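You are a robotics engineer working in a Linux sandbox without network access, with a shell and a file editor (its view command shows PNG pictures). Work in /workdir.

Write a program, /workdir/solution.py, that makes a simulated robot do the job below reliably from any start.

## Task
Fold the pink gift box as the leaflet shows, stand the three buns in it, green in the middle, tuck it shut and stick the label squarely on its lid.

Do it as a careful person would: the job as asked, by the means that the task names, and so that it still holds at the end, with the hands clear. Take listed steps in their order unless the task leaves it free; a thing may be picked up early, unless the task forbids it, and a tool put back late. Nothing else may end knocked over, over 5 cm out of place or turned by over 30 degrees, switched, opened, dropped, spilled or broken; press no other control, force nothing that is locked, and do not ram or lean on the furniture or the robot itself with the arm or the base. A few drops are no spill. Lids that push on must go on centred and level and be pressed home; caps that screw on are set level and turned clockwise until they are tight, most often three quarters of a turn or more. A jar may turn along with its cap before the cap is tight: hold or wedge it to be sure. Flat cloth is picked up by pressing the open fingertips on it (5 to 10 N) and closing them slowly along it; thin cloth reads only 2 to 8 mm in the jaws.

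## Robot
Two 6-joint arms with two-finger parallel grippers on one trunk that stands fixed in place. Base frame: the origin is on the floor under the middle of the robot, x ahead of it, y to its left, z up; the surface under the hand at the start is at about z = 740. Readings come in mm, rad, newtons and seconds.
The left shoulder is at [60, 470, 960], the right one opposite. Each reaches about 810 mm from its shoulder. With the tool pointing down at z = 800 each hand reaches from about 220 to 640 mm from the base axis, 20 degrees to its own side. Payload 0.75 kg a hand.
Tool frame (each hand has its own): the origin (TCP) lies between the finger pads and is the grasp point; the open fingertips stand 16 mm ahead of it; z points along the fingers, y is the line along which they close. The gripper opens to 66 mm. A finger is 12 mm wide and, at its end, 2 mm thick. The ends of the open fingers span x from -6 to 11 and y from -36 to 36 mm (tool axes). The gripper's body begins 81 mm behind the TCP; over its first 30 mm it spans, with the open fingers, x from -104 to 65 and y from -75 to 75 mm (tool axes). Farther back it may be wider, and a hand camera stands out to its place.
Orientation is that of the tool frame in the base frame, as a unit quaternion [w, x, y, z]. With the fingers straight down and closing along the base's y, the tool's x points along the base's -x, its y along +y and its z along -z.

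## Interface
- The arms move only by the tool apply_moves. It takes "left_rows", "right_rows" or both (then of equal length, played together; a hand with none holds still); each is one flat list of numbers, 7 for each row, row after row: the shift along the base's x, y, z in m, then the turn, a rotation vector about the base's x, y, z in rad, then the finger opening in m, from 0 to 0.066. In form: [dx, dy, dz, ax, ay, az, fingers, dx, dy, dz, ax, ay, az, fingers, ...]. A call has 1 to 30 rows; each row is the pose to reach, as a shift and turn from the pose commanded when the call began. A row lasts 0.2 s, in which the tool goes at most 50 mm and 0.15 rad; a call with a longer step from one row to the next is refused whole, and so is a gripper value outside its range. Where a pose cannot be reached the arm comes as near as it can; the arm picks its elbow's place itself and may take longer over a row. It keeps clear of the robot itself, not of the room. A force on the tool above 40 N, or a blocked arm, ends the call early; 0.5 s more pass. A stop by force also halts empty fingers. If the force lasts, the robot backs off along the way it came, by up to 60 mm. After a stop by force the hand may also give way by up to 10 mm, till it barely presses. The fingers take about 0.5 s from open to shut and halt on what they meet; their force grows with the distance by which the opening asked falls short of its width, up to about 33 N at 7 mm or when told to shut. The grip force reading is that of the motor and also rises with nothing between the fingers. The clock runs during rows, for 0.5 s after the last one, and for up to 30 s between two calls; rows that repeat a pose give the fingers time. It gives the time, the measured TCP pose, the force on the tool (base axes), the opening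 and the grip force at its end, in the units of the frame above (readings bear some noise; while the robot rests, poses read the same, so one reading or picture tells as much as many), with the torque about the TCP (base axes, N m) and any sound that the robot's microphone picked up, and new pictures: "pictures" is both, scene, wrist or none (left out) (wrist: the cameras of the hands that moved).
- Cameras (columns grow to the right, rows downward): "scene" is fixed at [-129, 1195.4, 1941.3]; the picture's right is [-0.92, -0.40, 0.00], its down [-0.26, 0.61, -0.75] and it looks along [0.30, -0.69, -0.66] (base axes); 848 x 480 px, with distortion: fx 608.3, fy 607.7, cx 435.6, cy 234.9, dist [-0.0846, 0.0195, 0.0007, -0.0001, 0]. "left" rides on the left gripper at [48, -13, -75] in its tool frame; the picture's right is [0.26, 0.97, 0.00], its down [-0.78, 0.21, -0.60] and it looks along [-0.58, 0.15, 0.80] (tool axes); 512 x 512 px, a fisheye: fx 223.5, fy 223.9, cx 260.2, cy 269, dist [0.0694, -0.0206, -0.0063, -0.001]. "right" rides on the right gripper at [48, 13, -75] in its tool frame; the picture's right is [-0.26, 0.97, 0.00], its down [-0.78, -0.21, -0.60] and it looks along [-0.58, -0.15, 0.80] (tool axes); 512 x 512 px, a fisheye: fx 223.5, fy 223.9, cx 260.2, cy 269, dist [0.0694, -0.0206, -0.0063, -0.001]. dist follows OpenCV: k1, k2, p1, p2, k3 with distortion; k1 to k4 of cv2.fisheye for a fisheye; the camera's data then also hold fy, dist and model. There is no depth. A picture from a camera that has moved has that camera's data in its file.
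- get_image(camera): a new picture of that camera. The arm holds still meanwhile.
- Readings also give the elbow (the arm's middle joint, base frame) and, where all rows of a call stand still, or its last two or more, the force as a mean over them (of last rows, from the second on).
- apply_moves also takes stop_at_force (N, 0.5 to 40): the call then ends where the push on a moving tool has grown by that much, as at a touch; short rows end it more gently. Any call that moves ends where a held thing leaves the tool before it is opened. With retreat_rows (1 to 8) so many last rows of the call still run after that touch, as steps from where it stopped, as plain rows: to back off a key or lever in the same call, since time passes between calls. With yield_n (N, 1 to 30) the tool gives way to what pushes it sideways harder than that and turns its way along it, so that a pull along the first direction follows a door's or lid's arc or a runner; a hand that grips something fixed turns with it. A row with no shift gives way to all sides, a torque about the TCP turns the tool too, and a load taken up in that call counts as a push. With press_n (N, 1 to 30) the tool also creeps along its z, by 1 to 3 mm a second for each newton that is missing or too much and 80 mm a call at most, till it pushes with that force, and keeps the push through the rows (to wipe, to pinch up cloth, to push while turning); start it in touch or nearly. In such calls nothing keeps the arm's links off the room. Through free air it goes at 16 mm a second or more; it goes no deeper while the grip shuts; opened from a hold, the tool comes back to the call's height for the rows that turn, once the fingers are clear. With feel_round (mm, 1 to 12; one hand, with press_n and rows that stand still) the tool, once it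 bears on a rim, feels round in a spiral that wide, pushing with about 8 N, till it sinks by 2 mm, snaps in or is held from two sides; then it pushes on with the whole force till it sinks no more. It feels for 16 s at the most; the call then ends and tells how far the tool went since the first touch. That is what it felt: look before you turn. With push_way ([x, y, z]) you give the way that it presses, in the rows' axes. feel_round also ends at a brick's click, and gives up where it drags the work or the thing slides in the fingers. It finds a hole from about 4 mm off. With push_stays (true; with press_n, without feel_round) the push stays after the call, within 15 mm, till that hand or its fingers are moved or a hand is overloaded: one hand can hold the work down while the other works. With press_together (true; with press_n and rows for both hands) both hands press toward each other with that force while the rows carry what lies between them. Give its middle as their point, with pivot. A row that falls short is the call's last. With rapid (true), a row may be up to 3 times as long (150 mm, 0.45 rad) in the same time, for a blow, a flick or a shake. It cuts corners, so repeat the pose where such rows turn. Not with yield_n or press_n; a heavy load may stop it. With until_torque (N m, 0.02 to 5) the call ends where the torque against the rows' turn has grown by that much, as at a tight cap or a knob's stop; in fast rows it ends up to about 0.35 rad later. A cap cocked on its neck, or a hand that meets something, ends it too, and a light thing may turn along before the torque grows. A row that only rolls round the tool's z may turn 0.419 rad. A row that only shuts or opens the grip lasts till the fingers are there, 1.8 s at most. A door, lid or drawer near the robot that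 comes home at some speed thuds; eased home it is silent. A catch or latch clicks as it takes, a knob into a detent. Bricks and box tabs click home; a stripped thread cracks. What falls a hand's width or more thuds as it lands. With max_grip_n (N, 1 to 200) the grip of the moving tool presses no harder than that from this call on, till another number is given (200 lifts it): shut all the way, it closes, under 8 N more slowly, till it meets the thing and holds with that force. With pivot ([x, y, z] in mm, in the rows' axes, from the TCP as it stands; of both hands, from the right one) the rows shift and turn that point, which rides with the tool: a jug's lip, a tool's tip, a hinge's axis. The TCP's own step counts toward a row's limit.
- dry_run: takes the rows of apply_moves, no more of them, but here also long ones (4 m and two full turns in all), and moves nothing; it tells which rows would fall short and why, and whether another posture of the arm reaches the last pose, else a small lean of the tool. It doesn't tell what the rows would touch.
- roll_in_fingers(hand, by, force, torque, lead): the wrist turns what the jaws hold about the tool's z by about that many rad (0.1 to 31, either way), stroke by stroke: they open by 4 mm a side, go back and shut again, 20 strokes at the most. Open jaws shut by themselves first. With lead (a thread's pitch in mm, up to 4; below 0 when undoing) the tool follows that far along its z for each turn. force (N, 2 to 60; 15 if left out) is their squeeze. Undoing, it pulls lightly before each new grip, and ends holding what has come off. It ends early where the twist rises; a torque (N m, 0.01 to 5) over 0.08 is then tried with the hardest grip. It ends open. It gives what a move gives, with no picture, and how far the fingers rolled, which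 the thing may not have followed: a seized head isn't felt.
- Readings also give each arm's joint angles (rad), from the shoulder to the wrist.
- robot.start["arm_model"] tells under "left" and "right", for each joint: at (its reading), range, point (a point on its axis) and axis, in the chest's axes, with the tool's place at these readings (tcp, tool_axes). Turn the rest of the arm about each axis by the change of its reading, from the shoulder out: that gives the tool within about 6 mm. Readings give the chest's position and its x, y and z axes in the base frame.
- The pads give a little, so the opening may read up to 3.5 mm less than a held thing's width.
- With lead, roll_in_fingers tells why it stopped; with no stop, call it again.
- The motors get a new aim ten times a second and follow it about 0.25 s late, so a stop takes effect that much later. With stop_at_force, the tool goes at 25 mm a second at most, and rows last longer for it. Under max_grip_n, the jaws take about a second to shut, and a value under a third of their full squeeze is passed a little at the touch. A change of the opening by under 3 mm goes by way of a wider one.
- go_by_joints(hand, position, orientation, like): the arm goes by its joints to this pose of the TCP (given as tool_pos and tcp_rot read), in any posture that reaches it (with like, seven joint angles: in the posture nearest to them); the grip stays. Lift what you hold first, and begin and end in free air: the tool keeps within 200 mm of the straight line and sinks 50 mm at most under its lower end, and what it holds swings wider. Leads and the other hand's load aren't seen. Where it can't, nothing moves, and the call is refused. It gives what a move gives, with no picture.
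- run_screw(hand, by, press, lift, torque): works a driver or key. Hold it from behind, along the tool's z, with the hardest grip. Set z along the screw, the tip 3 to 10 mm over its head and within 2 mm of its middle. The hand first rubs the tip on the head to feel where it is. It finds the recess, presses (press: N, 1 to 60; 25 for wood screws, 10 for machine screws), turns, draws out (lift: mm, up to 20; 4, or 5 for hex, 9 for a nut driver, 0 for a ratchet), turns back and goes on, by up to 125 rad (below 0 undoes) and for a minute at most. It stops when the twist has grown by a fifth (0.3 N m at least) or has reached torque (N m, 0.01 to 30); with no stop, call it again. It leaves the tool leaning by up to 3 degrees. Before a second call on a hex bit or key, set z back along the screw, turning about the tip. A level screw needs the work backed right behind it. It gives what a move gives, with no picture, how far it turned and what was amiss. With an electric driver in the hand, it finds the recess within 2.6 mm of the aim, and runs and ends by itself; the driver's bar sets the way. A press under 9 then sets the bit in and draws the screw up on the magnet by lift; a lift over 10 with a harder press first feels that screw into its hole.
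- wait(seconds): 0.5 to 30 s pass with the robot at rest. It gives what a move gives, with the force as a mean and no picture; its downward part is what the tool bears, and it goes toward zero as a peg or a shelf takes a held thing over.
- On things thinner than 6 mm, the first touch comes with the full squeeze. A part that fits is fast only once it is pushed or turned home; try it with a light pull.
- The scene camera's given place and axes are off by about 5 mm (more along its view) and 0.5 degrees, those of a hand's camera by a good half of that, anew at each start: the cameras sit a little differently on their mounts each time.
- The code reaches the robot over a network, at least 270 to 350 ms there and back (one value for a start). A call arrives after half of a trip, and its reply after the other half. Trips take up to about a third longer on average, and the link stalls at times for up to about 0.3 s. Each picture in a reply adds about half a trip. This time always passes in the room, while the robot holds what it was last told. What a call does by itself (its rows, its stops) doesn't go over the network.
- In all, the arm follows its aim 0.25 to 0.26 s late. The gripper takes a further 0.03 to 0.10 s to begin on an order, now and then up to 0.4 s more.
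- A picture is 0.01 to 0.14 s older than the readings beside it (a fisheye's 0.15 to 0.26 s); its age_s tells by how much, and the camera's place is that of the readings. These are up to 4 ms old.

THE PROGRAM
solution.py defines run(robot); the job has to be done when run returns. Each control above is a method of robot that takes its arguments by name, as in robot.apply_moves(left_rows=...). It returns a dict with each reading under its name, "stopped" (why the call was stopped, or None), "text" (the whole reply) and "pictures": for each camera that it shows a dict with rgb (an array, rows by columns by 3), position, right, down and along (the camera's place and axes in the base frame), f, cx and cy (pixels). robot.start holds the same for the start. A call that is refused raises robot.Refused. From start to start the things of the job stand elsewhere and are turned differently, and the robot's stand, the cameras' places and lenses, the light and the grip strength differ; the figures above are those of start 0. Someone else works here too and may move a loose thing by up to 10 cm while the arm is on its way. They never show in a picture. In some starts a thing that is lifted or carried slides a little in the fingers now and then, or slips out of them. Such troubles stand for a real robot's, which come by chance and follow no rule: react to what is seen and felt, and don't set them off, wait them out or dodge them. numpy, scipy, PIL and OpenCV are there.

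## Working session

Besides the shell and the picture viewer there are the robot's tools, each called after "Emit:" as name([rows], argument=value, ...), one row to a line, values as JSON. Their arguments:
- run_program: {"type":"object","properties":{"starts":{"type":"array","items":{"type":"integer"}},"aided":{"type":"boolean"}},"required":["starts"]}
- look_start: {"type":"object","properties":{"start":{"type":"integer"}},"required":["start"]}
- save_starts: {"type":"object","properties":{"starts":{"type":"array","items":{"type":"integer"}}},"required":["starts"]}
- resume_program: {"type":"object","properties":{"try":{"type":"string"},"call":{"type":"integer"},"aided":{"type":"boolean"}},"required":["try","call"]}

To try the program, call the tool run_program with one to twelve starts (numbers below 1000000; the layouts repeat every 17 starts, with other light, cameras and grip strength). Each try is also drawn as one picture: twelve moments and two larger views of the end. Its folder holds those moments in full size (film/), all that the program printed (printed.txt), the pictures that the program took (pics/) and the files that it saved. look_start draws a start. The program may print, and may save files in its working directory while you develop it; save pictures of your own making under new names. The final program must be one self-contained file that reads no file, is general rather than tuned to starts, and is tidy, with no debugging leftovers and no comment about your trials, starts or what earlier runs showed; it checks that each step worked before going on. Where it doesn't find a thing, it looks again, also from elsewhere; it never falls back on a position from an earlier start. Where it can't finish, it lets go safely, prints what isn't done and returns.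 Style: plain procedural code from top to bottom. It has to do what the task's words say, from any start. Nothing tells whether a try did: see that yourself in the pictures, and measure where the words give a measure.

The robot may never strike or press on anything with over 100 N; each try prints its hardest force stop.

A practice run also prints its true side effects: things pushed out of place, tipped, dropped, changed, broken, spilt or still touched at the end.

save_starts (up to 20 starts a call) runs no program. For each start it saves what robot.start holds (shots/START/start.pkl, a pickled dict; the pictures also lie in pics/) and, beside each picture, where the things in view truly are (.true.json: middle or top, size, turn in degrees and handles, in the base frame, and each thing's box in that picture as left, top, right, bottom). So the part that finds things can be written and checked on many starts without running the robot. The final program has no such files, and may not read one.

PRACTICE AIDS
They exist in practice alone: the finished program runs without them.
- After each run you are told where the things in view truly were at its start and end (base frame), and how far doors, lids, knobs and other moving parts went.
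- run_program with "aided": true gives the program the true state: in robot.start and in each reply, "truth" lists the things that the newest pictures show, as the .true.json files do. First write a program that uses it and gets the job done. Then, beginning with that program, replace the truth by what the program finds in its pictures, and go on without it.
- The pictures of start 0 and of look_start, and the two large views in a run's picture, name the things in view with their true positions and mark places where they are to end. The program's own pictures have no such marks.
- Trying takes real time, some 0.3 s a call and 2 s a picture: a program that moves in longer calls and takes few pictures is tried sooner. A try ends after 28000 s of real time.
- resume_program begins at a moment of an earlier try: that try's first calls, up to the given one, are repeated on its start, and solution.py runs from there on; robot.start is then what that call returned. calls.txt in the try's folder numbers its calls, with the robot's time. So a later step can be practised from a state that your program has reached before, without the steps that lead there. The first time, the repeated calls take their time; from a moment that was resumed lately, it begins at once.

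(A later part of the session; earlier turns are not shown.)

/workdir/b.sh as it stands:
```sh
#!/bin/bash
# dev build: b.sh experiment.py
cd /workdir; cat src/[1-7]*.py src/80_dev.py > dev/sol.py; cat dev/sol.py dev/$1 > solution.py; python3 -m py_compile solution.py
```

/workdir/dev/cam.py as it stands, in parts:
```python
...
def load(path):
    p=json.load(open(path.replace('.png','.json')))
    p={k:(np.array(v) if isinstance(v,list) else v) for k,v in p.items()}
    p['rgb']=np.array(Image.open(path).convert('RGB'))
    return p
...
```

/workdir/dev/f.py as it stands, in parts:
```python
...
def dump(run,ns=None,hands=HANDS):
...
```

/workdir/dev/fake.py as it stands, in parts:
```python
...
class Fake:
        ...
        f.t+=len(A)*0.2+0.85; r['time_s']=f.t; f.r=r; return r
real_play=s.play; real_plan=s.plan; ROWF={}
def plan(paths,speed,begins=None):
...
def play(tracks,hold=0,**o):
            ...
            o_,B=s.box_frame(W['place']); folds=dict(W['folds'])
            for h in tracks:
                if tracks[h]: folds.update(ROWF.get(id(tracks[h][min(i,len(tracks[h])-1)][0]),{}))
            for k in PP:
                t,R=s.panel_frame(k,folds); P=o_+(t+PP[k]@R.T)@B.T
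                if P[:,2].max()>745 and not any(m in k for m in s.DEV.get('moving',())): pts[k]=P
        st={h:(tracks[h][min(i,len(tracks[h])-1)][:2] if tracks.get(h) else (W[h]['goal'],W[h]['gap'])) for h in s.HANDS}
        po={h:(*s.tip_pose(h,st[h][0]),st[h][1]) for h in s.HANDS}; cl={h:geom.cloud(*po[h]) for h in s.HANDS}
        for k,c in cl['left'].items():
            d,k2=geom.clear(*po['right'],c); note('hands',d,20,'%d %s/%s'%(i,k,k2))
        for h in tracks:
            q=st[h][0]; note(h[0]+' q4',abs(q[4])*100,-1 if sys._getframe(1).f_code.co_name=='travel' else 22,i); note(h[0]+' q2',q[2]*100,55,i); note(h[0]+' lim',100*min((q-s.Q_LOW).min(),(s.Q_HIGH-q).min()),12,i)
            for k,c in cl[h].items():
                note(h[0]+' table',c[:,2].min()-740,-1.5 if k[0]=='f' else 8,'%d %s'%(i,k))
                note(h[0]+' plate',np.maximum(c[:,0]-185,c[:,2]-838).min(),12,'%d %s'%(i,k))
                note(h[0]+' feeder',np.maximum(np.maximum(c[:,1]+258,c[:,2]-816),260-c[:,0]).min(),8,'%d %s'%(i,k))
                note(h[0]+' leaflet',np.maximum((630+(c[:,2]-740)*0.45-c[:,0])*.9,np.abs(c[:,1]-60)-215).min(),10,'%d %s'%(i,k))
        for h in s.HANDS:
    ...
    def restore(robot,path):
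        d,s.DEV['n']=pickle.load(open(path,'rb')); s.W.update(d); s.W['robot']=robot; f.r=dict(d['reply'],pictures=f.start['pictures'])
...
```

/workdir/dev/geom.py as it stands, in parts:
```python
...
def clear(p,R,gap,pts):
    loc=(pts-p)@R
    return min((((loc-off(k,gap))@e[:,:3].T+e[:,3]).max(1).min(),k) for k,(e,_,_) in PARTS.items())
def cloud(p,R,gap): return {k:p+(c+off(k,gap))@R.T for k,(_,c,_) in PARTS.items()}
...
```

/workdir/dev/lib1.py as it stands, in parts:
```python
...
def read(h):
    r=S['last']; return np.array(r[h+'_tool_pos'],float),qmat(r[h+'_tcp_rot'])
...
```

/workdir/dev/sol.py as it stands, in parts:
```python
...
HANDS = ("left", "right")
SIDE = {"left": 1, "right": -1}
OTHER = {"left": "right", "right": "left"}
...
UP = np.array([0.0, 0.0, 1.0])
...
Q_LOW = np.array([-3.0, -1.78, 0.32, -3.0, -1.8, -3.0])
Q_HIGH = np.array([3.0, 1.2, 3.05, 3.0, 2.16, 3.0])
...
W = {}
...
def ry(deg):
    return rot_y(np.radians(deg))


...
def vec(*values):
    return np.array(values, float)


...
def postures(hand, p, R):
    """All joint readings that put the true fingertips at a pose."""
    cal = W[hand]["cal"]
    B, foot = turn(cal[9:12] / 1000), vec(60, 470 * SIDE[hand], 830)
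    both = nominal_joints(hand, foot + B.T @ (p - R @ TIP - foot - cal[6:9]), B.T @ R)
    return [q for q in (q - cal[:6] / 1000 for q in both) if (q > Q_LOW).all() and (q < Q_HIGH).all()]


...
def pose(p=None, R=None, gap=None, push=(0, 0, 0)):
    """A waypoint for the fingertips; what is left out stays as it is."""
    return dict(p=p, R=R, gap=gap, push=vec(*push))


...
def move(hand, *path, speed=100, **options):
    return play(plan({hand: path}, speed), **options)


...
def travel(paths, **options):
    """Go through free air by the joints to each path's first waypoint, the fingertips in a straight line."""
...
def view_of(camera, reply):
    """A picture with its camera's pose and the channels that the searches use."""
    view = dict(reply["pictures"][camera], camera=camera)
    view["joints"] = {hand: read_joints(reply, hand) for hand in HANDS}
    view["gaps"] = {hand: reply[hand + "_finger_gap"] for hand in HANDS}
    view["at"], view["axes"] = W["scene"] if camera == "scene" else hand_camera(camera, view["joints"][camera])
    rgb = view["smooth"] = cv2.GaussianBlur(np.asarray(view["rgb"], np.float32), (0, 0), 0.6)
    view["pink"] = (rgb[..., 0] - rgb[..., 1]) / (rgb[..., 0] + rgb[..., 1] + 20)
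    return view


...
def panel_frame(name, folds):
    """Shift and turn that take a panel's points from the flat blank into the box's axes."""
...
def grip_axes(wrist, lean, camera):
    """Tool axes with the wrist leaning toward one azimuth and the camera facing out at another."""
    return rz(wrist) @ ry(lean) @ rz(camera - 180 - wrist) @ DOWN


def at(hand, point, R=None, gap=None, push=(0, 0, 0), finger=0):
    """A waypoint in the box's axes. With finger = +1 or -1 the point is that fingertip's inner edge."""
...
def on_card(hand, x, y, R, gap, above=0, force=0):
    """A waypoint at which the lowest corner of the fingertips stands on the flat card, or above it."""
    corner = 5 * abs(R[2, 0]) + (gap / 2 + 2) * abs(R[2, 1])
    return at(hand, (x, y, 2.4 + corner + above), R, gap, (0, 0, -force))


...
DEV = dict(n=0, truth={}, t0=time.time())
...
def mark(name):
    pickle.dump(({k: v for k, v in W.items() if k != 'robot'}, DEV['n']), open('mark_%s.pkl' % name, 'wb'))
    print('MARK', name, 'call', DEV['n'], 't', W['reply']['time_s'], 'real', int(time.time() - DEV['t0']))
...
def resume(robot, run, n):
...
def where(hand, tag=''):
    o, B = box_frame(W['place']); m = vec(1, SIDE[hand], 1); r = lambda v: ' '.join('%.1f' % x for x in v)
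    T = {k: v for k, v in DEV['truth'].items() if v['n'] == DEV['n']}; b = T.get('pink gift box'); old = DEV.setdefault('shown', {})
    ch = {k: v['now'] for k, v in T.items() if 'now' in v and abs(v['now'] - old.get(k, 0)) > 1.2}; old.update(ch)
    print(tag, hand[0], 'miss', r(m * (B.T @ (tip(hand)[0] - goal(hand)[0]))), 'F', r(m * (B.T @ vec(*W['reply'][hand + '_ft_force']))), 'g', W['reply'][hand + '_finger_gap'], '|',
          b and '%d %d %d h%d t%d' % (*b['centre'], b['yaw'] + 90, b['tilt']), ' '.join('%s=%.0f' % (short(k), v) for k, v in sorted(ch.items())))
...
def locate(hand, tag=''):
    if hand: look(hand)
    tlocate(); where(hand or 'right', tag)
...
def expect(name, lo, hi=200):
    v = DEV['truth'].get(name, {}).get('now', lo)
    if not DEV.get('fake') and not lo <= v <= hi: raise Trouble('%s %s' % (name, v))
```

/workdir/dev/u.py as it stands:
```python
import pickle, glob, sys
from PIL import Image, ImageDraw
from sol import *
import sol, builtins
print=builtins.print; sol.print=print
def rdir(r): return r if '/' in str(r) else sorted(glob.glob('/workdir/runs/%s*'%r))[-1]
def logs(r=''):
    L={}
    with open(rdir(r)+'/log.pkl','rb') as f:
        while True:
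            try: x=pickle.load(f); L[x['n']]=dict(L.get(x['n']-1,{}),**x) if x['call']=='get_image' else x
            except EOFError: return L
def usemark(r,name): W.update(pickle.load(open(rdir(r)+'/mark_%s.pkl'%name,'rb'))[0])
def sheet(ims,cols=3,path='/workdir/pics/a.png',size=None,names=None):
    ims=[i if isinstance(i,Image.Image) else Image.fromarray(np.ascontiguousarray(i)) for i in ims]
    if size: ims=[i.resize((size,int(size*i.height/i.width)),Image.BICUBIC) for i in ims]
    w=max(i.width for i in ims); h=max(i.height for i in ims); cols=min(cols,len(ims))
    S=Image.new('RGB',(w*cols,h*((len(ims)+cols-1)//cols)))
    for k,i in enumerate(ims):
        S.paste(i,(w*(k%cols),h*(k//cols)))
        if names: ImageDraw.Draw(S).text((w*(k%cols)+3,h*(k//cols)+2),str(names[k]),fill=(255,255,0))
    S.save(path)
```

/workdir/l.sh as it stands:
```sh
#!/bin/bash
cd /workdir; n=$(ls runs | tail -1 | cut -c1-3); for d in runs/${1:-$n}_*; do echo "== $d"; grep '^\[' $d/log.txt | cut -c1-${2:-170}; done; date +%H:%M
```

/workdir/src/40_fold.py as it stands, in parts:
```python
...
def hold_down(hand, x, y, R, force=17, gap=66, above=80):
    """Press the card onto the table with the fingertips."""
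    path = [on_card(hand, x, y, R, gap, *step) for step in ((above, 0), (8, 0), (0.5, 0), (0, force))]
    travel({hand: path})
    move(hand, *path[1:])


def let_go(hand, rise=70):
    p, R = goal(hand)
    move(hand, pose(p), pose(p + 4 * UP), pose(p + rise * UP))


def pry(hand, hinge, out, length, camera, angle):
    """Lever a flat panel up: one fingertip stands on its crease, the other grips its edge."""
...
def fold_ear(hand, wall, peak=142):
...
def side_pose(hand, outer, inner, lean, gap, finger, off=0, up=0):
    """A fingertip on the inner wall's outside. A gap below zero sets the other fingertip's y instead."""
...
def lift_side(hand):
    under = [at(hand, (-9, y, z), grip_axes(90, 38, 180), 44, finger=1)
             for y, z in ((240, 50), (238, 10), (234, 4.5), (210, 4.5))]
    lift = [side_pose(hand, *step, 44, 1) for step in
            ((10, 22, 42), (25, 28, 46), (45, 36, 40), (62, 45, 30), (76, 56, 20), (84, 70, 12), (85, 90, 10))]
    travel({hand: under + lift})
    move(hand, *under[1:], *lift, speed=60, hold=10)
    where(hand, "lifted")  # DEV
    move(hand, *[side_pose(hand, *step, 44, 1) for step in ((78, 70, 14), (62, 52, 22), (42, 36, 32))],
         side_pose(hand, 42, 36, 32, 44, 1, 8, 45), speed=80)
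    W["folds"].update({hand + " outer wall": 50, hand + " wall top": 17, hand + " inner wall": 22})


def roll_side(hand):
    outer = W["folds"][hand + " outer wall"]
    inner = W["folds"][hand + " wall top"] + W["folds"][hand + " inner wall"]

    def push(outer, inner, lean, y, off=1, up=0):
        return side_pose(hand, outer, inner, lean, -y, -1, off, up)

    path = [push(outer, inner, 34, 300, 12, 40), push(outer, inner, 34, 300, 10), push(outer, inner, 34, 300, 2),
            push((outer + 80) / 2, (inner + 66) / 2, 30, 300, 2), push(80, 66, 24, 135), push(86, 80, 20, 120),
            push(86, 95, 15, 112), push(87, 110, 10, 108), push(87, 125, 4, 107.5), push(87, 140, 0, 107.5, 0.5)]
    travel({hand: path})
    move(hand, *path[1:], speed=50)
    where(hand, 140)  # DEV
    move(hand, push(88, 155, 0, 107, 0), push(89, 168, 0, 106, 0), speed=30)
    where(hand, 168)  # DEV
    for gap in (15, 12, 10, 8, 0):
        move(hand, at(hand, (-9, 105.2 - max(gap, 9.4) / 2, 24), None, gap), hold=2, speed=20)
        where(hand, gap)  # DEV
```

View /workdir/pics/a.png

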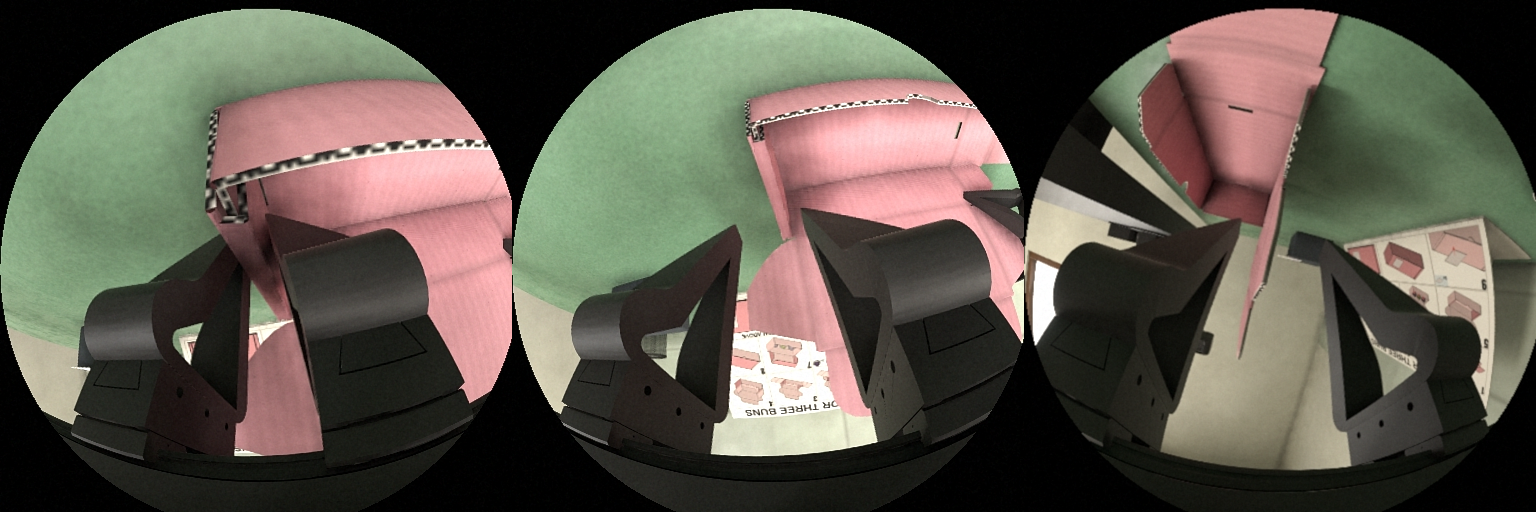

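Emit:
resume_program(try="035_start2", call=123, aided=true)

```text
start 2: the program ran to its end; ended at 364 s after 9 calls; force stops 0; side effects: none; picture: runs/036_start2/film.png
truly, at the start (base frame, mm): pink gift box middle [359.0, -28.0, 741.0], turned -58.0 degrees; purple cased bun middle [282.0, 341.0, 759.0], turned -115.0 degrees; green cased bun middle [399.0, 339.0, 759.0], turned -72.0 degrees; purple cased bun middle [620.0, 261.0, 759.0], turned -20.0 degrees; order label middle [520.0, -346.0, 815.0], turned -87.0 degrees; pink gift box left back ear middle [361.0, 118.0, 741.0], turned to 0.0 degrees (shut 90.0, open 0.0); pink gift box left lid wing middle [434.0, 153.0, 741.0], turned to 0.0 degrees (shut 90.0, open 0.0); pink gift box left inner wall middle [254.0, 138.0, 741.0], turned to -0.0 degrees (shut 90.0, open 0.0); pink gift box left wall top middle [271.0, 112.0, 741.0], turned to -0.0 degrees (shut 90.0, open 0.0); pink gift box left outer wall middle [288.0, 84.0, 741.0], turned to -0.0 degrees (shut 90.0, open 0.0); pink gift box front wall middle [291.0, -70.0, 741.0], turned to 0.0 degrees (shut 90.0, open 0.0); pink gift box left front ear middle [227.0, 34.0, 741.0], turned to -0.0 degrees (shut 90.0, open 0.0); pink gift box right front ear middle [357.0, -174.0, 741.0], turned to -0.0 degrees (shut 90.0, open 0.0); pink gift box back wall middle [427.0, 15.0, 741.0], turned to -0.0 degrees (shut 90.0, open 0.0); pink gift box right outer wall middle [429.0, -140.0, 741.0], turned to -0.0 degrees (shut 90.0, open 0.0); pink gift box lid middle [494.0, 57.0, 741.0], turned to -0.0 degrees (shut 90.0, open 0.0)
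truly, at the end (base frame, mm): pink gift box middle [367.0, 43.0, 742.0], turned -90.0 degrees; purple cased bun middle [282.0, 341.0, 759.0], turned -115.0 degrees; green cased bun middle [399.0, 339.0, 759.0], turned -72.0 degrees; purple cased bun middle [620.0, 261.0, 759.0], turned -20.0 degrees; order label middle [520.0, -346.0, 815.0], turned -87.0 degrees; pink gift box right wall top middle [367.0, -57.0, 800.0], turned to 90.4 degrees (shut 90.0, open 0.0); pink gift box left lid wing middle [420.0, 156.0, 850.0], turned to -1.1 degrees (shut 90.0, open 0.0); pink gift box right lid wing middle [419.0, -70.0, 850.0], turned to 1.2 degrees (shut 90.0, open 0.0); pink gift box right inner wall middle [367.0, -54.0, 771.0], turned to 88.9 degrees (shut 90.0, open 0.0); pink gift box right outer wall middle [367.0, -61.0, 771.0], turned to 89.5 degrees (shut 90.0, open 0.0); pink gift box right front ear middle [335.0, -57.0, 771.0], turned to 89.4 degrees (shut 90.0, open 0.0); pink gift box left back ear middle [417.0, 165.0, 769.0], turned to 3.7 degrees (shut 90.0, open 0.0); pink gift box lid middle [419.0, 43.0, 849.0], turned to -0.3 degrees (shut 90.0, open 0.0); pink gift box tuck flap middle [421.0, 43.0, 925.0], turned to 0.0 degrees (shut 90.0, open 0.0); pink gift box front wall middle [312.0, 43.0, 770.0], turned to 83.7 degrees (shut 90.0, open 0.0); pink gift box left wall top middle [366.0, 208.0, 742.0], turned to 0.8 degrees (shut 90.0, open 0.0)
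truly, parts that move: pink gift box left back ear turns from 90 (shut) to 0 (open) degrees: 0 at the start, 0 to 4.2 on the way, 3.7 at the end; pink gift box left lid wing turns from 90 (shut) to 0 (open) degrees: 0 at the start, -1.1 to 0 on the way, -1.1 at the end; pink gift box left inner wall turns from 90 (shut) to 0 (open) degrees: -0 at the start, -0 to -0 on the way, -0 at the end; pink gift box left wall top turns from 90 (shut) to 0 (open) degrees: -0 at the start, -0 to 1 on the way, 0.8 at the end; pink gift box left outer wall turns from 90 (shut) to 0 (open) degrees: -0 at the start, -0 to 0.4 on the way, 0.4 at the end; pink gift box front wall turns from 90 (shut) to 0 (open) degrees: 0 at the start, 0 to 83.7 on the way, 83.7 at the end; pink gift box left front ear turns from 90 (shut) to 0 (open) degrees: -0 at the start, -1.2 to -0 on the way, -1.2 at the end; pink gift box right front ear turns from 90 (shut) to 0 (open) degrees: -0 at the start, -0 to 89.6 on the way, 89.4 at the end
```

```bash
cd /workdir && ./l.sh
```

```text
== runs/036_start2
[125] 2 r miss 0.7 -1.3 1.7 F 0.6 -1.9 5.2 g 0.0 | 368 48 741 h0 t0 BW=90 FW=83 LBE=4 RBE=89 RFE=89 RIW=100 ROW=90 RWT=79
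[126] apply_moves {'heard': 'click'}
[126] 4 r miss 0.6 -0.7 -0.0 F 0.4 -2.8 7.9 g 0.0 | 368 47 742 h0 t0 RIW=98 RWT=81
[127] 7 r miss 0.6 0.4 -0.4 F 0.8 -2.1 10.4 g 0.0 | 368 47 743 h0 t1 RIW=96 RWT=83
[128] 10 r miss 0.4 1.1 -0.6 F 0.8 -2.2 13.9 g 0.0 | 368 47 745 h0 t2 RIW=94 RWT=85
[129] 14 r miss 0.6 2.2 -1.2 F 0.7 -2.7 17.3 g 0.0 | 367 47 746 h0 t2 RIW=91 RWT=88
[130] 20 r miss 0.4 2.9 -1.5 F 0.7 -3.6 27.3 g 0.0 | 367 46 747 h0 t3 RIW=89 RWT=90
[132]  r miss 1.2 0.8 -1.8 F -0.2 0.3 -2.9 g 0.0 | 367 43 742 h0 t0 
[132] MARK pressed call 132 t 363.1 real 119
[132] real 119
04:29
```

```bash
cd /workdir && python3 - <<'E'
s=open('src/40_fold.py').read()
a=s.index("    for gap in (15, 12, 10, 8, 0):")
s=s[:a]+'''    move(hand, *[at(hand, (-9, 105.2 - max(gap, 9.4) / 2, 26), None, gap) for gap in (15, 12, 10, 8, 0)], hold=2, speed=20)
    where(hand, "pinched")  # DEV
    move(hand, pose(gap=26), on_side(hand, 90, 26))
    W["folds"].update({hand + " outer wall": 90, hand + " wall top": 72, hand + " inner wall": 107})


def on_side(hand, z, gap=0, force=0, y=100.3):
    return at(hand, (-9, y, z), ry(-24) @ grip_axes(90, 0, 180), gap, -force * UP)


def press_tab(hand):
    move(hand, on_side(hand, 90, y=98), on_side(hand, 68, y=98))
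    reply = move(hand, on_side(hand, 64, y=98), on_side(hand, 62, force=9, y=98), hold=4, speed=40)
    where(hand, "tab")  # DEV
    move(hand, on_side(hand, 64, y=98), on_side(hand, 90, 30))
    return "click" in reply.get("heard", "")


def carry_box(hand, place):
    """Drag the box to a place by its finished side wall."""
    move(hand, on_side(hand, 90, 36), on_side(hand, 32, 36), on_side(hand, 32), hold=2)
    path = [on_side(hand, 33) for W["place"] in np.linspace(W["place"], place, 5)]
    move(hand, *path, speed=70, hold=1)
    move(hand, on_side(hand, 33, 30), on_side(hand, 90, 30))
'''
open('src/40_fold.py','w').write(s)
E
cat > dev/e20.py <<'E'
def dev(robot):
    restore(robot,'/workdir/runs/036_start2/mark_pressed.pkl')
    carry_box('right',vec(368,-45,0)); locate('right')
    hold_down('right',0,35,ry(-12)@grip_axes(90,15,0),14,0,100)
    travel({'left':[at('left',(-20,250,100),grip_axes(90,0,10))]}); locate('left'); mark('floor')
    pry('left',(-14,167),90,57,0,42); move('left',at('left',(-20,250,100),grip_axes(90,0,10))); locate('left')
    fold_ear('left','back'); fold_ear('left','front'); locate('left'); mark('ears'); expect('left front ear',65); expect('left back ear',65)
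    lift_side('left'); locate('left'); mark('lifted'); roll_side('left'); locate('left'); mark('rolled')
    press_tab('left'); locate('left'); let_go('right',110); locate('right'); mark('tray')
E
./b.sh e20.py && python3 dev/fake.py 2
```

```text
  133 carry_box:2<dev:2 6 rows: r TF 2 (3 cam); r RFE -2 (5 f-); r ROW -5 (5 f-); r RWT -5 (5 f-); r RIW -5 (5 f+)
  134 carry_box:4<dev:2 9 rows: r TF 2 (8 cam); r RWT -8 (7 f-); r RIW -8 (7 f-); r RFE -4 (7 f-); r ROW -5 (8 f-)
  135 carry_box:5<dev:2 4 rows: r TF 2 (0 cam)
  137 travel:29<hold_down:3 28 rows: r TF 2 (17 rail)
  144 pry:18<dev:5 13 rows: hands 16 (12 body/rail)
  145 pry:23<dev:5 5 rows: hands 17 (0 body/rail)
  153 fold_ear:15<dev:6 17 rows: l plate 9 (3 rail); l LFE -3 (5 f+)
  158 lift_side:6<dev:7 27 rows: l LIW -6 (9 f+); hands -1 (26 f-/rail)
  160 lift_side:8<dev:7 11 rows: hands 10 (0 f-/rail)
  163 roll_side:11<dev:7 21 rows: hands 1 (20 rail/rail); l LFE 1 (19 f+)
  164 roll_side:13<dev:7 3 rows: hands 1 (0 rail/rail); l LFE -0 (2 f+)
  165 roll_side:15<dev:7 5 rows: hands 4 (0 rail/rail); l LFE -6 (4 f+)
  166 roll_side:17<dev:7 5 rows: hands 7 (0 rail/rail); l LIW 1 (0 f+)
  168 press_tab:1<dev:8 3 rows: hands 16 (2 rail/rail); l LWT 3 (2 f+); l LIW 3 (2 f+)
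  169 press_tab:2<dev:8 4 rows: hands 13 (3 rail/rail); l TF 2 (1 cam); l LOW 2 (3 f+); l LWT -2 (3 f-); l LIW -2 (3 f-)
  170 press_tab:4<dev:8 5 rows: hands 13 (0 rail/rail); l TF 2 (1 cam); l LOW 2 (0 f+); l LWT -2 (0 f-); l LIW -2 (0 f-)
  172 let_go:2<dev:8 11 rows: hands 5 (9 rail/rail)
fake ok 173 calls 106 s [368. -45.   0.]
```

```bash
cd /workdir && cat dev/geom.py && python3 - <<'E'
s=open('dev/fake.py').read()
s=s.replace("        for k,c in cl['left'].items():\n","        TRACE.append((s.DEV['n']+1,po,pts,W.get('place')))\n        for k,c in cl['left'].items():\n")
s=s.replace("real_play=s.play;","TRACE=[]; real_play=s.play;")
s+="    pickle.dump((TRACE,{k:v for k,v in s.W.items() if k not in ('robot','reply')}),open('/tmp/fake/trace.pkl','wb'))\n"
open('dev/fake.py','w').write(s)
E
cat > dev/hsearch.py <<'E'
"""search holder poses against the last fake trace: hand n0 n1"""
import sys,pickle,numpy as np,geom
from u import *
T,d=pickle.load(open('/tmp/fake/trace.pkl','rb')); W.update(d)
h=sys.argv[1]; T=[t for t in T if int(sys.argv[2])<=t[0]<=int(sys.argv[3])]; W['place']=T[0][3]
def thin(P,g=4): return P[np.unique((P//g).astype(int),axis=0,return_index=True)[1]]
O=thin(np.vstack([c for t in T for c in geom.cloud(*t[1][OTHER[h]]).values()]),6); Bx=thin(np.vstack([P for t in T[::3] for P in t[2].values()]))
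O=O[(O[:,1]-W['place'][1])*SIDE[h]>-110]
def score(x):
    pt=on_card(h,x[0],x[1],grip_axes(*x[2:5]),0); qs=postures(h,pt['p'],pt['R'])
    if not qs: return -99,
    room=max(min((q-Q_LOW).min(),(Q_HIGH-q).min(),abs(q[4])) for q in qs)
    a=geom.clear(pt['p'],pt['R'],0,O); b=geom.clear(pt['p'],pt['R'],0,Bx)
    return min(a[0]/2.2,b[0],room*50)-abs(x[0])*0.05-max(x[1]-30,0)*0.03,a,b,round(room,2)
rng=np.random.default_rng(0); out=[]
for k in range(500):
    x=rng.uniform((-20,0,40,0,0),(20,70,180,35,360)); out.append((score(x),x))
out.sort(key=lambda t:-t[0][0])
for sc,x in out[:6]:
    for k in range(120):
        y=x+rng.normal(size=5)*(3,5,6,2,6); s2=score(y)
        if s2[0]>sc[0] and y[3]<33: sc,x=s2,y
    print(x.round(0),sc)
E
python3 dev/fake.py 2 >/dev/null; cd dev; time python3 hsearch.py right 139 170
```

```text
"""Convex stand-ins for the gripper, for offline clearance checks. Tip frame: origin at TIP, tool axes."""
import numpy as np, itertools, cv2
from scipy.spatial import ConvexHull
def box(x,y,b): return np.array([(i-3,j,-k) for i in x for j in y for k in b],float)
def finger(s): return np.r_[box((-1.5,8),(0,2*s),(0,)),box((-20,20),(0,20*s),(45,)),box((-27,27),(0,28*s),(65,95))]
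RAW={'f+':finger(1),'f-':finger(-1),'rail':box((-30,35),(-78,78),(95,115)),'eye':box((35,64),(-28,28),(88,112)),'cam':box((-110,-30),(-30,30),(110,155)),'body':box((-30,35),(-35,35),(115,240))}
def prep(v):
    h=ConvexHull(v); pts=[v]
    for a,b,c in v[h.simplices]:
        n=int(max(np.linalg.norm(a-b),np.linalg.norm(a-c))/14)+1
        pts.append(np.array([a+(b-a)*i/n+(c-a)*j/n for i in range(n+1) for j in range(n+1-i)]))
    return np.unique(h.equations.round(4),axis=0),np.unique(np.concatenate(pts).round(1),axis=0),v[h.simplices]
PARTS={k:prep(v) for k,v in RAW.items()}
def off(k,gap): return np.array([0,{'f+':1,'f-':-1}.get(k,0)*gap/2,0])
def clear(p,R,gap,pts):
    loc=(pts-p)@R
    return min((((loc-off(k,gap))@e[:,:3].T+e[:,3]).max(1).min(),k) for k,(e,_,_) in PARTS.items())
def cloud(p,R,gap): return {k:p+(c+off(k,gap))@R.T for k,(_,c,_) in PARTS.items()}
def panel_points(outline,step=4):
    lo,hi=outline.min(0),outline.max(0); o=outline.astype(np.float32)
    P=[(x,y) for x in np.arange(lo[0],hi[0],step) for y in np.arange(lo[1],hi[1],step) if cv2.pointPolygonTest(o,(float(x),float(y)),False)>=0]
    for a,b in zip(outline,np.roll(outline,1,0)): P+=list(np.linspace(a,b,int(np.linalg.norm(a-b)/2)+2))
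    return np.c_[np.array(P),np.full(len(P),1.45)]
[-10.  40. 145.  17. 268.] (np.float64(4.076872485069825), (np.float64(10.672892233406188), 'eye'), (np.float64(4.859503687822026), 'f-'), np.float64(0.28))
[ 16.  52. 168.  28. 268.] (np.float64(5.556610311159275), (np.float64(15.743404894359571), 'eye'), (np.float64(6.996816827223526), 'rail'), np.float64(0.47))
[-16.  52.  97.  10.  -6.] (np.float64(2.1458493226403506), (np.float64(7.933762170922989), 'rail'), (np.float64(3.8597965867800035), 'f+'), np.float64(0.54))
[ 11.  49. 149.  26.   3.] (np.float64(3.0620476841656727), (np.float64(9.18256399103052), 'rail'), (np.float64(4.873196860279087), 'f+'), np.float64(0.31))
[ -1.  34. 131.  28. 271.] (np.float64(5.260972173984712), (np.float64(21.024126740865796), 'eye'), (np.float64(5.412506220870426), 'rail'), np.float64(0.13))
[ -1.  43. 124.  22.   3.] (np.float64(4.3796640605466965), (np.float64(10.614089781820397), 'rail'), (np.float64(5.161125161069954), 'f+'), np.float64(0.28))
real	0m20.159s
user	0m20.078s
sys	0m0.209s
```

```bash
cd /workdir && python3 - <<'E'
s=open('src/40_fold.py').read()
s=s.replace('''    lift = [side_pose(hand, *step, 44, 1) for step in
            ((10, 22, 42), (25, 28, 46), (45, 36, 40), (62, 45, 30), (76, 56, 20), (84, 70, 12), (85, 90, 10))]''','''    lift = [side_pose(hand, *step, 1) for step in ((10, 22, 42, 44), (25, 28, 46, 44), (45, 36, 40, 44), (62, 45, 30, 44),
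                                                   (76, 56, 20, 40), (84, 70, 12, 34), (85, 90, 10, 30))]''')
open('src/40_fold.py','w').write(s)
E
sed -i "s/hold_down('right',0,35,ry(-12)@grip_axes(90,15,0),14,0,100)/hold_down('right',14,50,grip_axes(160,27,268),14,0,100)/" dev/e20.py; ./b.sh e20.py && python3 dev/fake.py 2 | grep -v carry
```

```text
  153 fold_ear:15<dev:6 17 rows: l plate 9 (3 rail); l LFE -3 (5 f+)
  158 lift_side:6<dev:7 27 rows: l LIW -6 (9 f+)
  163 roll_side:11<dev:7 21 rows: l LFE 1 (19 f+)
  164 roll_side:13<dev:7 3 rows: l LFE -0 (2 f+)
  165 roll_side:15<dev:7 5 rows: l LFE -6 (4 f+)
  166 roll_side:17<dev:7 5 rows: l LIW 1 (0 f+)
  168 press_tab:1<dev:8 3 rows: l LWT 3 (2 f+); l LIW 3 (2 f+)
  169 press_tab:2<dev:8 4 rows: l TF 2 (1 cam); l LOW 2 (3 f+); l LWT -2 (3 f-); l LIW -2 (3 f-)
  170 press_tab:4<dev:8 5 rows: l TF 2 (1 cam); l LOW 2 (0 f+); l LWT -2 (0 f-); l LIW -2 (0 f-)
fake ok 173 calls 106 s [368. -45.   0.]
```

Emit:
resume_program(try="036_start2", call=132, aided=true)

```text
start 2: the program ran to its end; ended at 480 s after 41 calls; force stops 0; side effects: gift box left inner is still touched; picture: runs/037_start2/film.png
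truly, at the start (base frame, mm): pink gift box middle [359.0, -28.0, 741.0], turned -58.0 degrees; purple cased bun middle [282.0, 341.0, 759.0], turned -115.0 degrees; green cased bun middle [399.0, 339.0, 759.0], turned -72.0 degrees; purple cased bun middle [620.0, 261.0, 759.0], turned -20.0 degrees; order label middle [520.0, -346.0, 815.0], turned -87.0 degrees; pink gift box left back ear middle [361.0, 118.0, 741.0], turned to 0.0 degrees (shut 90.0, open 0.0); pink gift box left lid wing middle [434.0, 153.0, 741.0], turned to 0.0 degrees (shut 90.0, open 0.0); pink gift box left inner wall middle [254.0, 138.0, 741.0], turned to -0.0 degrees (shut 90.0, open 0.0); pink gift box left wall top middle [271.0, 112.0, 741.0], turned to -0.0 degrees (shut 90.0, open 0.0); pink gift box left outer wall middle [288.0, 84.0, 741.0], turned to -0.0 degrees (shut 90.0, open 0.0); pink gift box front wall middle [291.0, -70.0, 741.0], turned to 0.0 degrees (shut 90.0, open 0.0); pink gift box left front ear middle [227.0, 34.0, 741.0], turned to -0.0 degrees (shut 90.0, open 0.0); pink gift box right front ear middle [357.0, -174.0, 741.0], turned to -0.0 degrees (shut 90.0, open 0.0); pink gift box back wall middle [427.0, 15.0, 741.0], turned to -0.0 degrees (shut 90.0, open 0.0); pink gift box right outer wall middle [429.0, -140.0, 741.0], turned to -0.0 degrees (shut 90.0, open 0.0); pink gift box lid middle [494.0, 57.0, 741.0], turned to -0.0 degrees (shut 90.0, open 0.0)
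truly, at the end (base frame, mm): pink gift box middle [369.0, -47.0, 741.0], turned -90.0 degrees; purple cased bun middle [282.0, 341.0, 759.0], turned -115.0 degrees; green cased bun middle [399.0, 339.0, 759.0], turned -72.0 degrees; purple cased bun middle [620.0, 261.0, 759.0], turned -20.0 degrees; order label middle [520.0, -346.0, 815.0], turned -87.0 degrees; pink gift box left inner wall middle [370.0, 88.0, 805.0], turned to 41.6 degrees (shut 90.0, open 0.0); pink gift box left lid wing middle [425.0, 66.0, 850.0], turned to -1.0 degrees (shut 90.0, open 0.0); pink gift box lid middle [424.0, -47.0, 849.0], turned to -0.3 degrees (shut 90.0, open 0.0); pink gift box left front ear middle [338.0, 55.0, 771.0], turned to 86.3 degrees (shut 90.0, open 0.0); pink gift box right lid wing middle [422.0, -160.0, 850.0], turned to 1.0 degrees (shut 90.0, open 0.0); pink gift box right wall top middle [368.0, -147.0, 800.0], turned to 89.1 degrees (shut 90.0, open 0.0); pink gift box left wall top middle [371.0, 104.0, 779.0], turned to 49.0 degrees (shut 90.0, open 0.0); pink gift box left back ear middle [400.0, 56.0, 770.0], turned to 82.2 degrees (shut 90.0, open 0.0); pink gift box left outer wall middle [370.0, 80.0, 758.0], turned to 35.3 degrees (shut 90.0, open 0.0); pink gift box tuck flap middle [426.0, -47.0, 925.0], turned to 0.0 degrees (shut 90.0, open 0.0); pink gift box right inner wall middle [368.0, -143.0, 771.0], turned to 90.2 degrees (shut 90.0, open 0.0)
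truly, parts that move: pink gift box left back ear turns from 90 (shut) to 0 (open) degrees: 0 at the start, 0 to 140.2 on the way, 82.2 at the end; pink gift box left lid wing turns from 90 (shut) to 0 (open) degrees: 0 at the start, -1.1 to 0 on the way, -1 at the end; pink gift box left inner wall turns from 90 (shut) to 0 (open) degrees: -0 at the start, -0 to 75.6 on the way, 41.6 at the end; pink gift box left wall top turns from 90 (shut) to 0 (open) degrees: -0 at the start, -0.5 to 91.3 on the way, 49 at the end; pink gift box left outer wall turns from 90 (shut) to 0 (open) degrees: -0 at the start, -0.1 to 90.4 on the way, 35.3 at the end; pink gift box front wall turns from 90 (shut) to 0 (open) degrees: 0 at the start, 0 to 84.4 on the way, 84.4 at the end; pink gift box left front ear turns from 90 (shut) to 0 (open) degrees: -0 at the start, -1.1 to 146.9 on the way, 86.3 at the end; pink gift box right front ear turns from 90 (shut) to 0 (open) degrees: -0 at the start, -0 to 89.5 on the way, 89.4 at the end
```

```bash
cd /workdir && ./l.sh
```

```text
== runs/037_start2
[136]  r miss 0.2 0.3 -1.1 F -0.9 0.5 -2.4 g 29.7 | 369 -45 741 h0 t0 BW=89 FW=84 RBE=89 RFE=89 RIW=90 ROW=90 RWT=89
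[140]  l miss -0.0 -0.3 -0.3 F -3.7 2.6 1.4 g 40.2 | 370 -44 741 h0 t0 
[140] MARK floor call 140 t 386.4 real 71
[144] pried l miss -0.7 -0.6 0.3 F -8.5 7.7 22.3 g 53.8 | 369 -45 741 h0 t0 LIW=44
[147]  l miss 1.3 0.1 0.9 F 3.4 -3.0 -0.6 g 65.5 | 369 -46 741 h0 t0 LIW=17
[149] ear l miss 1.0 0.3 1.1 F 0.5 0.9 1.4 g 0.0 | 369 -46 741 h0 t0 LBE=140
[153] ear l miss -4.4 -3.2 -0.3 F -2.5 3.1 3.1 g 0.0 | 369 -46 741 h0 t0 LBE=82 LFE=146
[156]  l miss 0.4 -1.0 -1.2 F 2.3 -2.8 -3.3 g 0.0 | 369 -46 741 h0 t0 LFE=86
[156] MARK ears call 156 t 436.5 real 180
[159] lifted l miss 1.0 0.3 2.6 F -2.8 5.7 2.3 g 30.1 | 369 -46 741 h0 t0 LBE=90 LFE=90 LIW=44 LOW=90 LWT=41
[161]  l miss 0.0 -1.4 0.8 F 0.6 -0.9 -2.6 g 44.2 | 369 -46 741 h0 t0 LIW=23 LWT=20
[161] MARK lifted call 161 t 454.9 real 222
[163] 140 l miss 2.8 -2.2 5.2 F -1.7 3.7 2.1 g 33.1 | 369 -46 741 h0 t0 LIW=44 LOW=88 LWT=89
[164] 168 l miss 4.5 -3.2 10.5 F 0.1 1.2 11.1 g 18.2 | 369 -47 741 h0 t0 LFE=92 LIW=70 LOW=90 LWT=91
[165] pinched l miss 4.4 -5.1 8.0 F 1.9 -4.4 1.6 g 16.8 | 369 -47 741 h0 t0 LFE=89 LIW=76 LOW=89 LWT=89
[167]  l miss -0.2 -0.8 -0.6 F -0.4 -0.5 -3.1 g 26.5 | 369 -47 741 h0 t0 LFE=86 LIW=42 LOW=51 LWT=50
[167] MARK rolled call 167 t 469.1 real 255
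[169] tab l miss -0.6 0.2 0.1 F -0.4 -0.7 14.6 g 0.0 | 369 -47 741 h0 t0 LBE=82 LIW=58 LOW=32 LWT=68
[171]  l miss -0.2 -0.9 -1.5 F -0.5 -0.1 -1.7 g 30.1 | 369 -47 741 h0 t0 LIW=42 LWT=49
[173]  r miss 1.0 0.0 -1.8 F -1.3 0.7 -2.4 g 0.0 | 369 -47 741 h0 t0 LOW=35
[173] MARK tray call 173 t 478.9 real 277
[173] real 277
04:39
```

```bash
cd /workdir && python3 - <<'E'
s=open('src/40_fold.py').read()
a=s.index("def roll_side(hand):"); b=s.index("def on_side(")
s=s[:a]+'''def roll_side(hand):
    outer = W["folds"][hand + " outer wall"]
    bent = W["folds"][hand + " wall top"] + W["folds"][hand + " inner wall"]

    def push(outer, inner, lean, y, off=1, up=0, force=0):
        return dict(side_pose(hand, outer, max(inner, bent), lean, -y, -1, off, up), push=-force * UP)

    def squeeze(gap, force):
        return at(hand, (-3, 107.5 - gap / 2, 17), ry(-24) @ grip_axes(90, -4, 180), gap, -force * UP)

    path = [push(outer, bent, 34, 300, 12, 40), push(outer, bent, 34, 300, 10), push(outer, bent, 34, 300, 2),
            push((outer + 80) / 2, (bent + 66) / 2, 30, 300, 2), push(80, 66, 24, 135), push(86, 80, 20, 120),
            push(86, 95, 15, 112), push(87, 110, 10, 108, force=1), push(87, 125, 4, 107.5, force=2),
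            push(87, 140, 0, 107.5, 0.5, force=2.5), squeeze(28, 4), squeeze(26, 4)]
    travel({hand: path})
    move(hand, *path[1:], speed=50)
    where(hand, "deep")  # DEV
    move(hand, squeeze(24, 0), squeeze(22, -2), squeeze(14, -2), squeeze(12, 0), dict(squeeze(12, 0), gap=9), speed=12, hold=3)
    where(hand, "pinched")  # DEV
    move(hand, dict(squeeze(12, 0), gap=28), on_side(hand, 90, 28))
    W["folds"].update({hand + " outer wall": 90, hand + " wall top": 72, hand + " inner wall": 107})


'''+s[b:]
open('src/40_fold.py','w').write(s)
E
cat > dev/e20.py <<'E'
def dev(robot):
    restore(robot,'/workdir/runs/037_start2/mark_rolled.pkl')
    roll_side('left'); locate('left'); mark('rolled'); expect('left outer wall',80)
    press_tab('left'); locate('left'); let_go('right',110); locate('right'); mark('tray')
E
./b.sh e20.py && python3 dev/fake.py 2
```

```text
  169 roll_side:15<dev:2 21 rows: l LIW -13 (20 f+); l LOW -0 (16 f+); l LWT -0 (16 f+); l LFE 1 (20 f+); hands 12 (19 rail/eye); l TF -2 (19 cam); l L 1 (20 cam); l LBE 2 (20 f+)
  170 roll_side:17<dev:2 6 rows: hands 14 (0 rail/eye); l L 1 (3 cam); l TF -2 (4 cam); l LFE -0 (5 f+); l LBE 2 (4 f+); l LOW 3 (4 f+); l LIW -14 (5 f+)
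  171 roll_side:19<dev:2 5 rows: l L 1 (0 cam); l TF -2 (0 cam); l LOW -2 (0 f+); l LIW -13 (0 f+)
  173 press_tab:1<dev:3 3 rows: l LWT 3 (2 f+); l LIW 3 (2 f+)
  174 press_tab:2<dev:3 4 rows: l LOW 2 (3 f+); l LWT -2 (3 f-); l LIW -2 (3 f-)
  175 press_tab:4<dev:3 5 rows: l LOW 2 (0 f+); l LWT -2 (0 f-); l LIW -2 (0 f-)
fake ok 178 calls 21 s [367.  -46.6  -0.4]
```

Emit:
resume_program(try="037_start2", call=167, aided=true)

```text
start 2: the program ran to its end; ended at 494 s after 11 calls; force stops 0; side effects: none; picture: runs/038_start2/film.png
truly, at the start (base frame, mm): pink gift box middle [359.0, -28.0, 741.0], turned -58.0 degrees; purple cased bun middle [282.0, 341.0, 759.0], turned -115.0 degrees; green cased bun middle [399.0, 339.0, 759.0], turned -72.0 degrees; purple cased bun middle [620.0, 261.0, 759.0], turned -20.0 degrees; order label middle [520.0, -346.0, 815.0], turned -87.0 degrees; pink gift box left back ear middle [361.0, 118.0, 741.0], turned to 0.0 degrees (shut 90.0, open 0.0); pink gift box left lid wing middle [434.0, 153.0, 741.0], turned to 0.0 degrees (shut 90.0, open 0.0); pink gift box left inner wall middle [254.0, 138.0, 741.0], turned to -0.0 degrees (shut 90.0, open 0.0); pink gift box left wall top middle [271.0, 112.0, 741.0], turned to -0.0 degrees (shut 90.0, open 0.0); pink gift box left outer wall middle [288.0, 84.0, 741.0], turned to -0.0 degrees (shut 90.0, open 0.0); pink gift box front wall middle [291.0, -70.0, 741.0], turned to 0.0 degrees (shut 90.0, open 0.0); pink gift box left front ear middle [227.0, 34.0, 741.0], turned to -0.0 degrees (shut 90.0, open 0.0); pink gift box right front ear middle [357.0, -174.0, 741.0], turned to -0.0 degrees (shut 90.0, open 0.0); pink gift box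 back wall middle [427.0, 15.0, 741.0], turned to -0.0 degrees (shut 90.0, open 0.0); pink gift box right outer wall middle [429.0, -140.0, 741.0], turned to -0.0 degrees (shut 90.0, open 0.0); pink gift box lid middle [494.0, 57.0, 741.0], turned to -0.0 degrees (shut 90.0, open 0.0)
truly, at the end (base frame, mm): pink gift box middle [370.0, -47.0, 741.0], turned -91.0 degrees; purple cased bun middle [282.0, 341.0, 759.0], turned -115.0 degrees; green cased bun middle [399.0, 339.0, 759.0], turned -72.0 degrees; purple cased bun middle [620.0, 261.0, 759.0], turned -20.0 degrees; order label middle [520.0, -346.0, 815.0], turned -87.0 degrees; pink gift box left inner wall middle [372.0, 64.0, 801.0], turned to 64.6 degrees (shut 90.0, open 0.0); pink gift box left wall top middle [373.0, 92.0, 790.0], turned to 49.1 degrees (shut 90.0, open 0.0); pink gift box left lid wing middle [427.0, 65.0, 850.0], turned to -1.0 degrees (shut 90.0, open 0.0); pink gift box lid middle [425.0, -48.0, 849.0], turned to -0.2 degrees (shut 90.0, open 0.0); pink gift box left front ear middle [340.0, 55.0, 771.0], turned to 86.4 degrees (shut 90.0, open 0.0); pink gift box right lid wing middle [422.0, -161.0, 850.0], turned to 1.0 degrees (shut 90.0, open 0.0); pink gift box right wall top middle [369.0, -147.0, 800.0], turned to 89.1 degrees (shut 90.0, open 0.0); pink gift box left outer wall middle [372.0, 75.0, 764.0], turned to 51.3 degrees (shut 90.0, open 0.0); pink gift box left back ear middle [402.0, 54.0, 770.0], turned to 85.2 degrees (shut 90.0, open 0.0); pink gift box tuck flap middle [427.0, -48.0, 925.0], turned to 0.0 degrees (shut 90.0, open 0.0); pink gift box right inner wall middle [369.0, -143.0, 771.0], turned to 90.2 degrees (shut 90.0, open 0.0)
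truly, parts that move: pink gift box left back ear turns from 90 (shut) to 0 (open) degrees: 0 at the start, 0 to 140.2 on the way, 85.2 at the end; pink gift box left lid wing turns from 90 (shut) to 0 (open) degrees: 0 at the start, -1.1 to 0 on the way, -1 at the end; pink gift box left inner wall turns from 90 (shut) to 0 (open) degrees: -0 at the start, -0 to 109.2 on the way, 64.6 at the end; pink gift box left wall top turns from 90 (shut) to 0 (open) degrees: -0 at the start, -0.5 to 91.3 on the way, 49.1 at the end; pink gift box left outer wall turns from 90 (shut) to 0 (open) degrees: -0 at the start, -0.1 to 90.4 on the way, 51.3 at the end; pink gift box front wall turns from 90 (shut) to 0 (open) degrees: 0 at the start, 0 to 84 on the way, 84 at the end; pink gift box left front ear turns from 90 (shut) to 0 (open) degrees: -0 at the start, -1.1 to 146.9 on the way, 86.4 at the end; pink gift box right front ear turns from 90 (shut) to 0 (open) degrees: -0 at the start, -0 to 89.4 on the way, 89.4 at the end
```

```bash
cd /workdir && ./l.sh
```

```text
== runs/038_start2
[169] deep l miss -4.4 -0.7 -1.5 F 0.5 -5.2 -0.6 g 26.0 | 369 -47 741 h0 t0 BW=89 FW=84 LBE=89 LFE=89 LIW=74 LOW=89 LWT=90 RFE=89 RIW=90 ROW=90 RWT=89
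[170] pinched l miss -2.5 -1.0 -0.2 F 1.6 -4.4 0.5 g 9.7 | 370 -47 741 h-1 t0 LIW=109 LWT=71
[172]  l miss 2.5 -0.1 -0.2 F 2.5 -4.5 -2.5 g 27.6 | 370 -47 741 h-1 t0 LWT=69
[172] MARK rolled call 172 t 483.4 real 249
[174] tab l miss 0.4 -0.3 3.5 F -1.9 -0.0 18.4 g 0.0 | 370 -47 741 h-1 t0 
[176]  l miss 0.3 -1.0 -0.6 F -1.0 1.1 -1.8 g 29.9 | 370 -47 741 h-1 t0 
[178]  r miss 0.7 0.4 -0.2 F -0.1 0.4 -3.0 g 0.0 | 370 -47 741 h-1 t0 LBE=85 LFE=86 LIW=65 LOW=51 LWT=49
[178] MARK tray call 178 t 493.3 real 270
[178] real 270
04:45
```

```bash
cd /workdir/dev && cat > tab.py <<'E'
from u import *
for r in sys.argv[1:]:
  L=logs(r)
  for n,x in L.items():
    T={t['name'].replace('pink gift box ',''):t for t in x.get('truth',[])}
    for h in HANDS:
        k=[h+' outer wall',h+' wall top',h+' inner wall']
        if all(a in T for a in k) and T[k[2]]['now']>60 and (h=='left' or int(r)<37 or abs(T[k[1]]['now']-89)>1):
            f={a:T[a]['now'] for a in k}; s,P=panel_frame(k[2],f); print(r,n,h,list(f.values()),s+P@vec(0,227*SIDE[h],1.45),x[h+'_finger_gap'],x.get('heard',''))
E
python3 tab.py 034 035 036 038
```

```text
034 108 right [88.6, 84.8, 75.1] [  0.  -76.8   5.3] 20.7 
034 109 right [89.7, 85.0, 77.0] [  0.  -78.8   4. ] 18.4 
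034 110 right [90.0, 69.2, 110.9] [  0.  -97.5   2.8] 8.5 
035 108 right [89.3, 86.9, 77.4] [  0.  -81.1   3.3] 18.6 
035 109 right [89.1, 86.0, 78.9] [  0.  -81.7   3.3] 17.7 
035 110 right [89.5, 79.6, 88.1] [  0.  -84.6   3.1] 15.9 
035 111 right [90.1, 73.3, 97.5] [  0.  -87.8   3. ] 13.8 
035 112 right [89.9, 72.0, 108.2] [  0.  -97.5   2.5] 9.0 
035 113 right [89.9, 72.0, 108.1] [  0.  -97.4   2.5] 8.5 
035 114 right [89.9, 72.0, 108.1] [  0.  -97.4   2.5] 8.5 
035 115 right [89.9, 72.3, 107.9] [  0.  -97.5   2.4] 8.5 
035 116 right [89.9, 72.2, 107.9] [  0.  -97.4   2.4] 8.5 
035 117 right [89.9, 72.4, 107.8] [  0.  -97.5   2.4] 8.5 
035 118 right [89.9, 72.5, 107.7] [  0.  -97.5   2.4] 8.5 
035 119 right [89.8, 72.4, 106.6] [  0.  -96.3   2.4] 30.4 
035 120 right [89.8, 72.4, 106.6] [  0.  -96.3   2.4] 30.4 
035 121 right [89.8, 72.4, 106.6] [  0.  -96.3   2.4] 30.4 
035 122 right [89.8, 72.4, 106.6] [  0.  -96.3   2.4] 30.4 
035 123 right [89.8, 72.4, 106.6] [  0.  -96.3   2.4] 30.4 
036 124 right [89.8, 72.4, 106.6] [  0.  -96.3   2.4] 0.0 
036 125 right [89.6, 79.2, 99.9] [  0.  -96.2   1.7] 0.0 
036 126 right [89.6, 81.3, 97.9] [  0.  -96.3   1.5] 0.0 click
036 127 right [89.5, 83.3, 96.0] [  0.  -96.3   1.3] 0.0 
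036 128 right [89.5, 85.4, 93.9] [  0.  -96.3   1. ] 0.0 
036 129 right [89.5, 87.9, 91.4] [  0.  -96.3   0.8] 0.0 
036 130 right [89.5, 90.0, 89.3] [  0.  -96.3   0.5] 0.0 
036 131 right [89.5, 90.4, 88.9] [  0.  -96.3   0.5] 0.0 
036 132 right [89.5, 90.4, 88.9] [  0.  -96.3   0.5] 0.0 
038 169 left [88.9, 89.8, 73.7] [ 0.  80.3  3.3] 26.0 
038 170 left [89.9, 71.2, 108.9] [ 0.  97.5  2.6] 9.7 
038 171 left [89.8, 69.4, 109.2] [ 0.  96.   2.8] 27.6 
038 172 left [89.8, 69.4, 109.2] [ 0.  96.   2.8] 27.6 
038 173 left [89.8, 69.4, 109.1] [ 0.  95.9  2.8] 0.0 
038 174 left [90.0, 69.5, 109.0] [ 0.  95.9  2.7] 0.0 
038 175 left [89.8, 69.5, 109.0] [ 0.  95.9  2.8] 29.9 
038 176 left [89.8, 69.5, 109.0] [ 0.  95.9  2.8] 29.9 
038 177 left [51.3, 49.1, 64.6] [ 0.  81.6 68.4] 29.9 
038 178 left [51.3, 49.1, 64.6] [ 0.  81.6 68.4] 29.9 
```

```bash
cd /workdir && cat > dev/e20.py <<'E'
def dev(robot):
    resume(robot,'038',170); hand='left'
    def squeeze(gap, force): return at(hand, (-3, 100.3, 17), ry(-24) @ grip_axes(90, 0, 180), gap, -force * UP)
    move(hand,squeeze(3,0),squeeze(3,14),hold=1); where(hand,'down')
    move(hand,squeeze(11,14),speed=2.5); where(hand,'slipped')
    move(hand,squeeze(11,0)); move(hand,squeeze(28,0),on_side(hand,90,28)); locate('left'); mark('rolled'); expect('left outer wall',80)
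    press_tab('left'); locate('left'); let_go('right',110); locate('right'); mark('tray')
E
./b.sh e20.py && python3 dev/fake.py 2 | tail -1
```

```text
fake ok 181 calls 16 s [367.  -46.6  -0.4]
```

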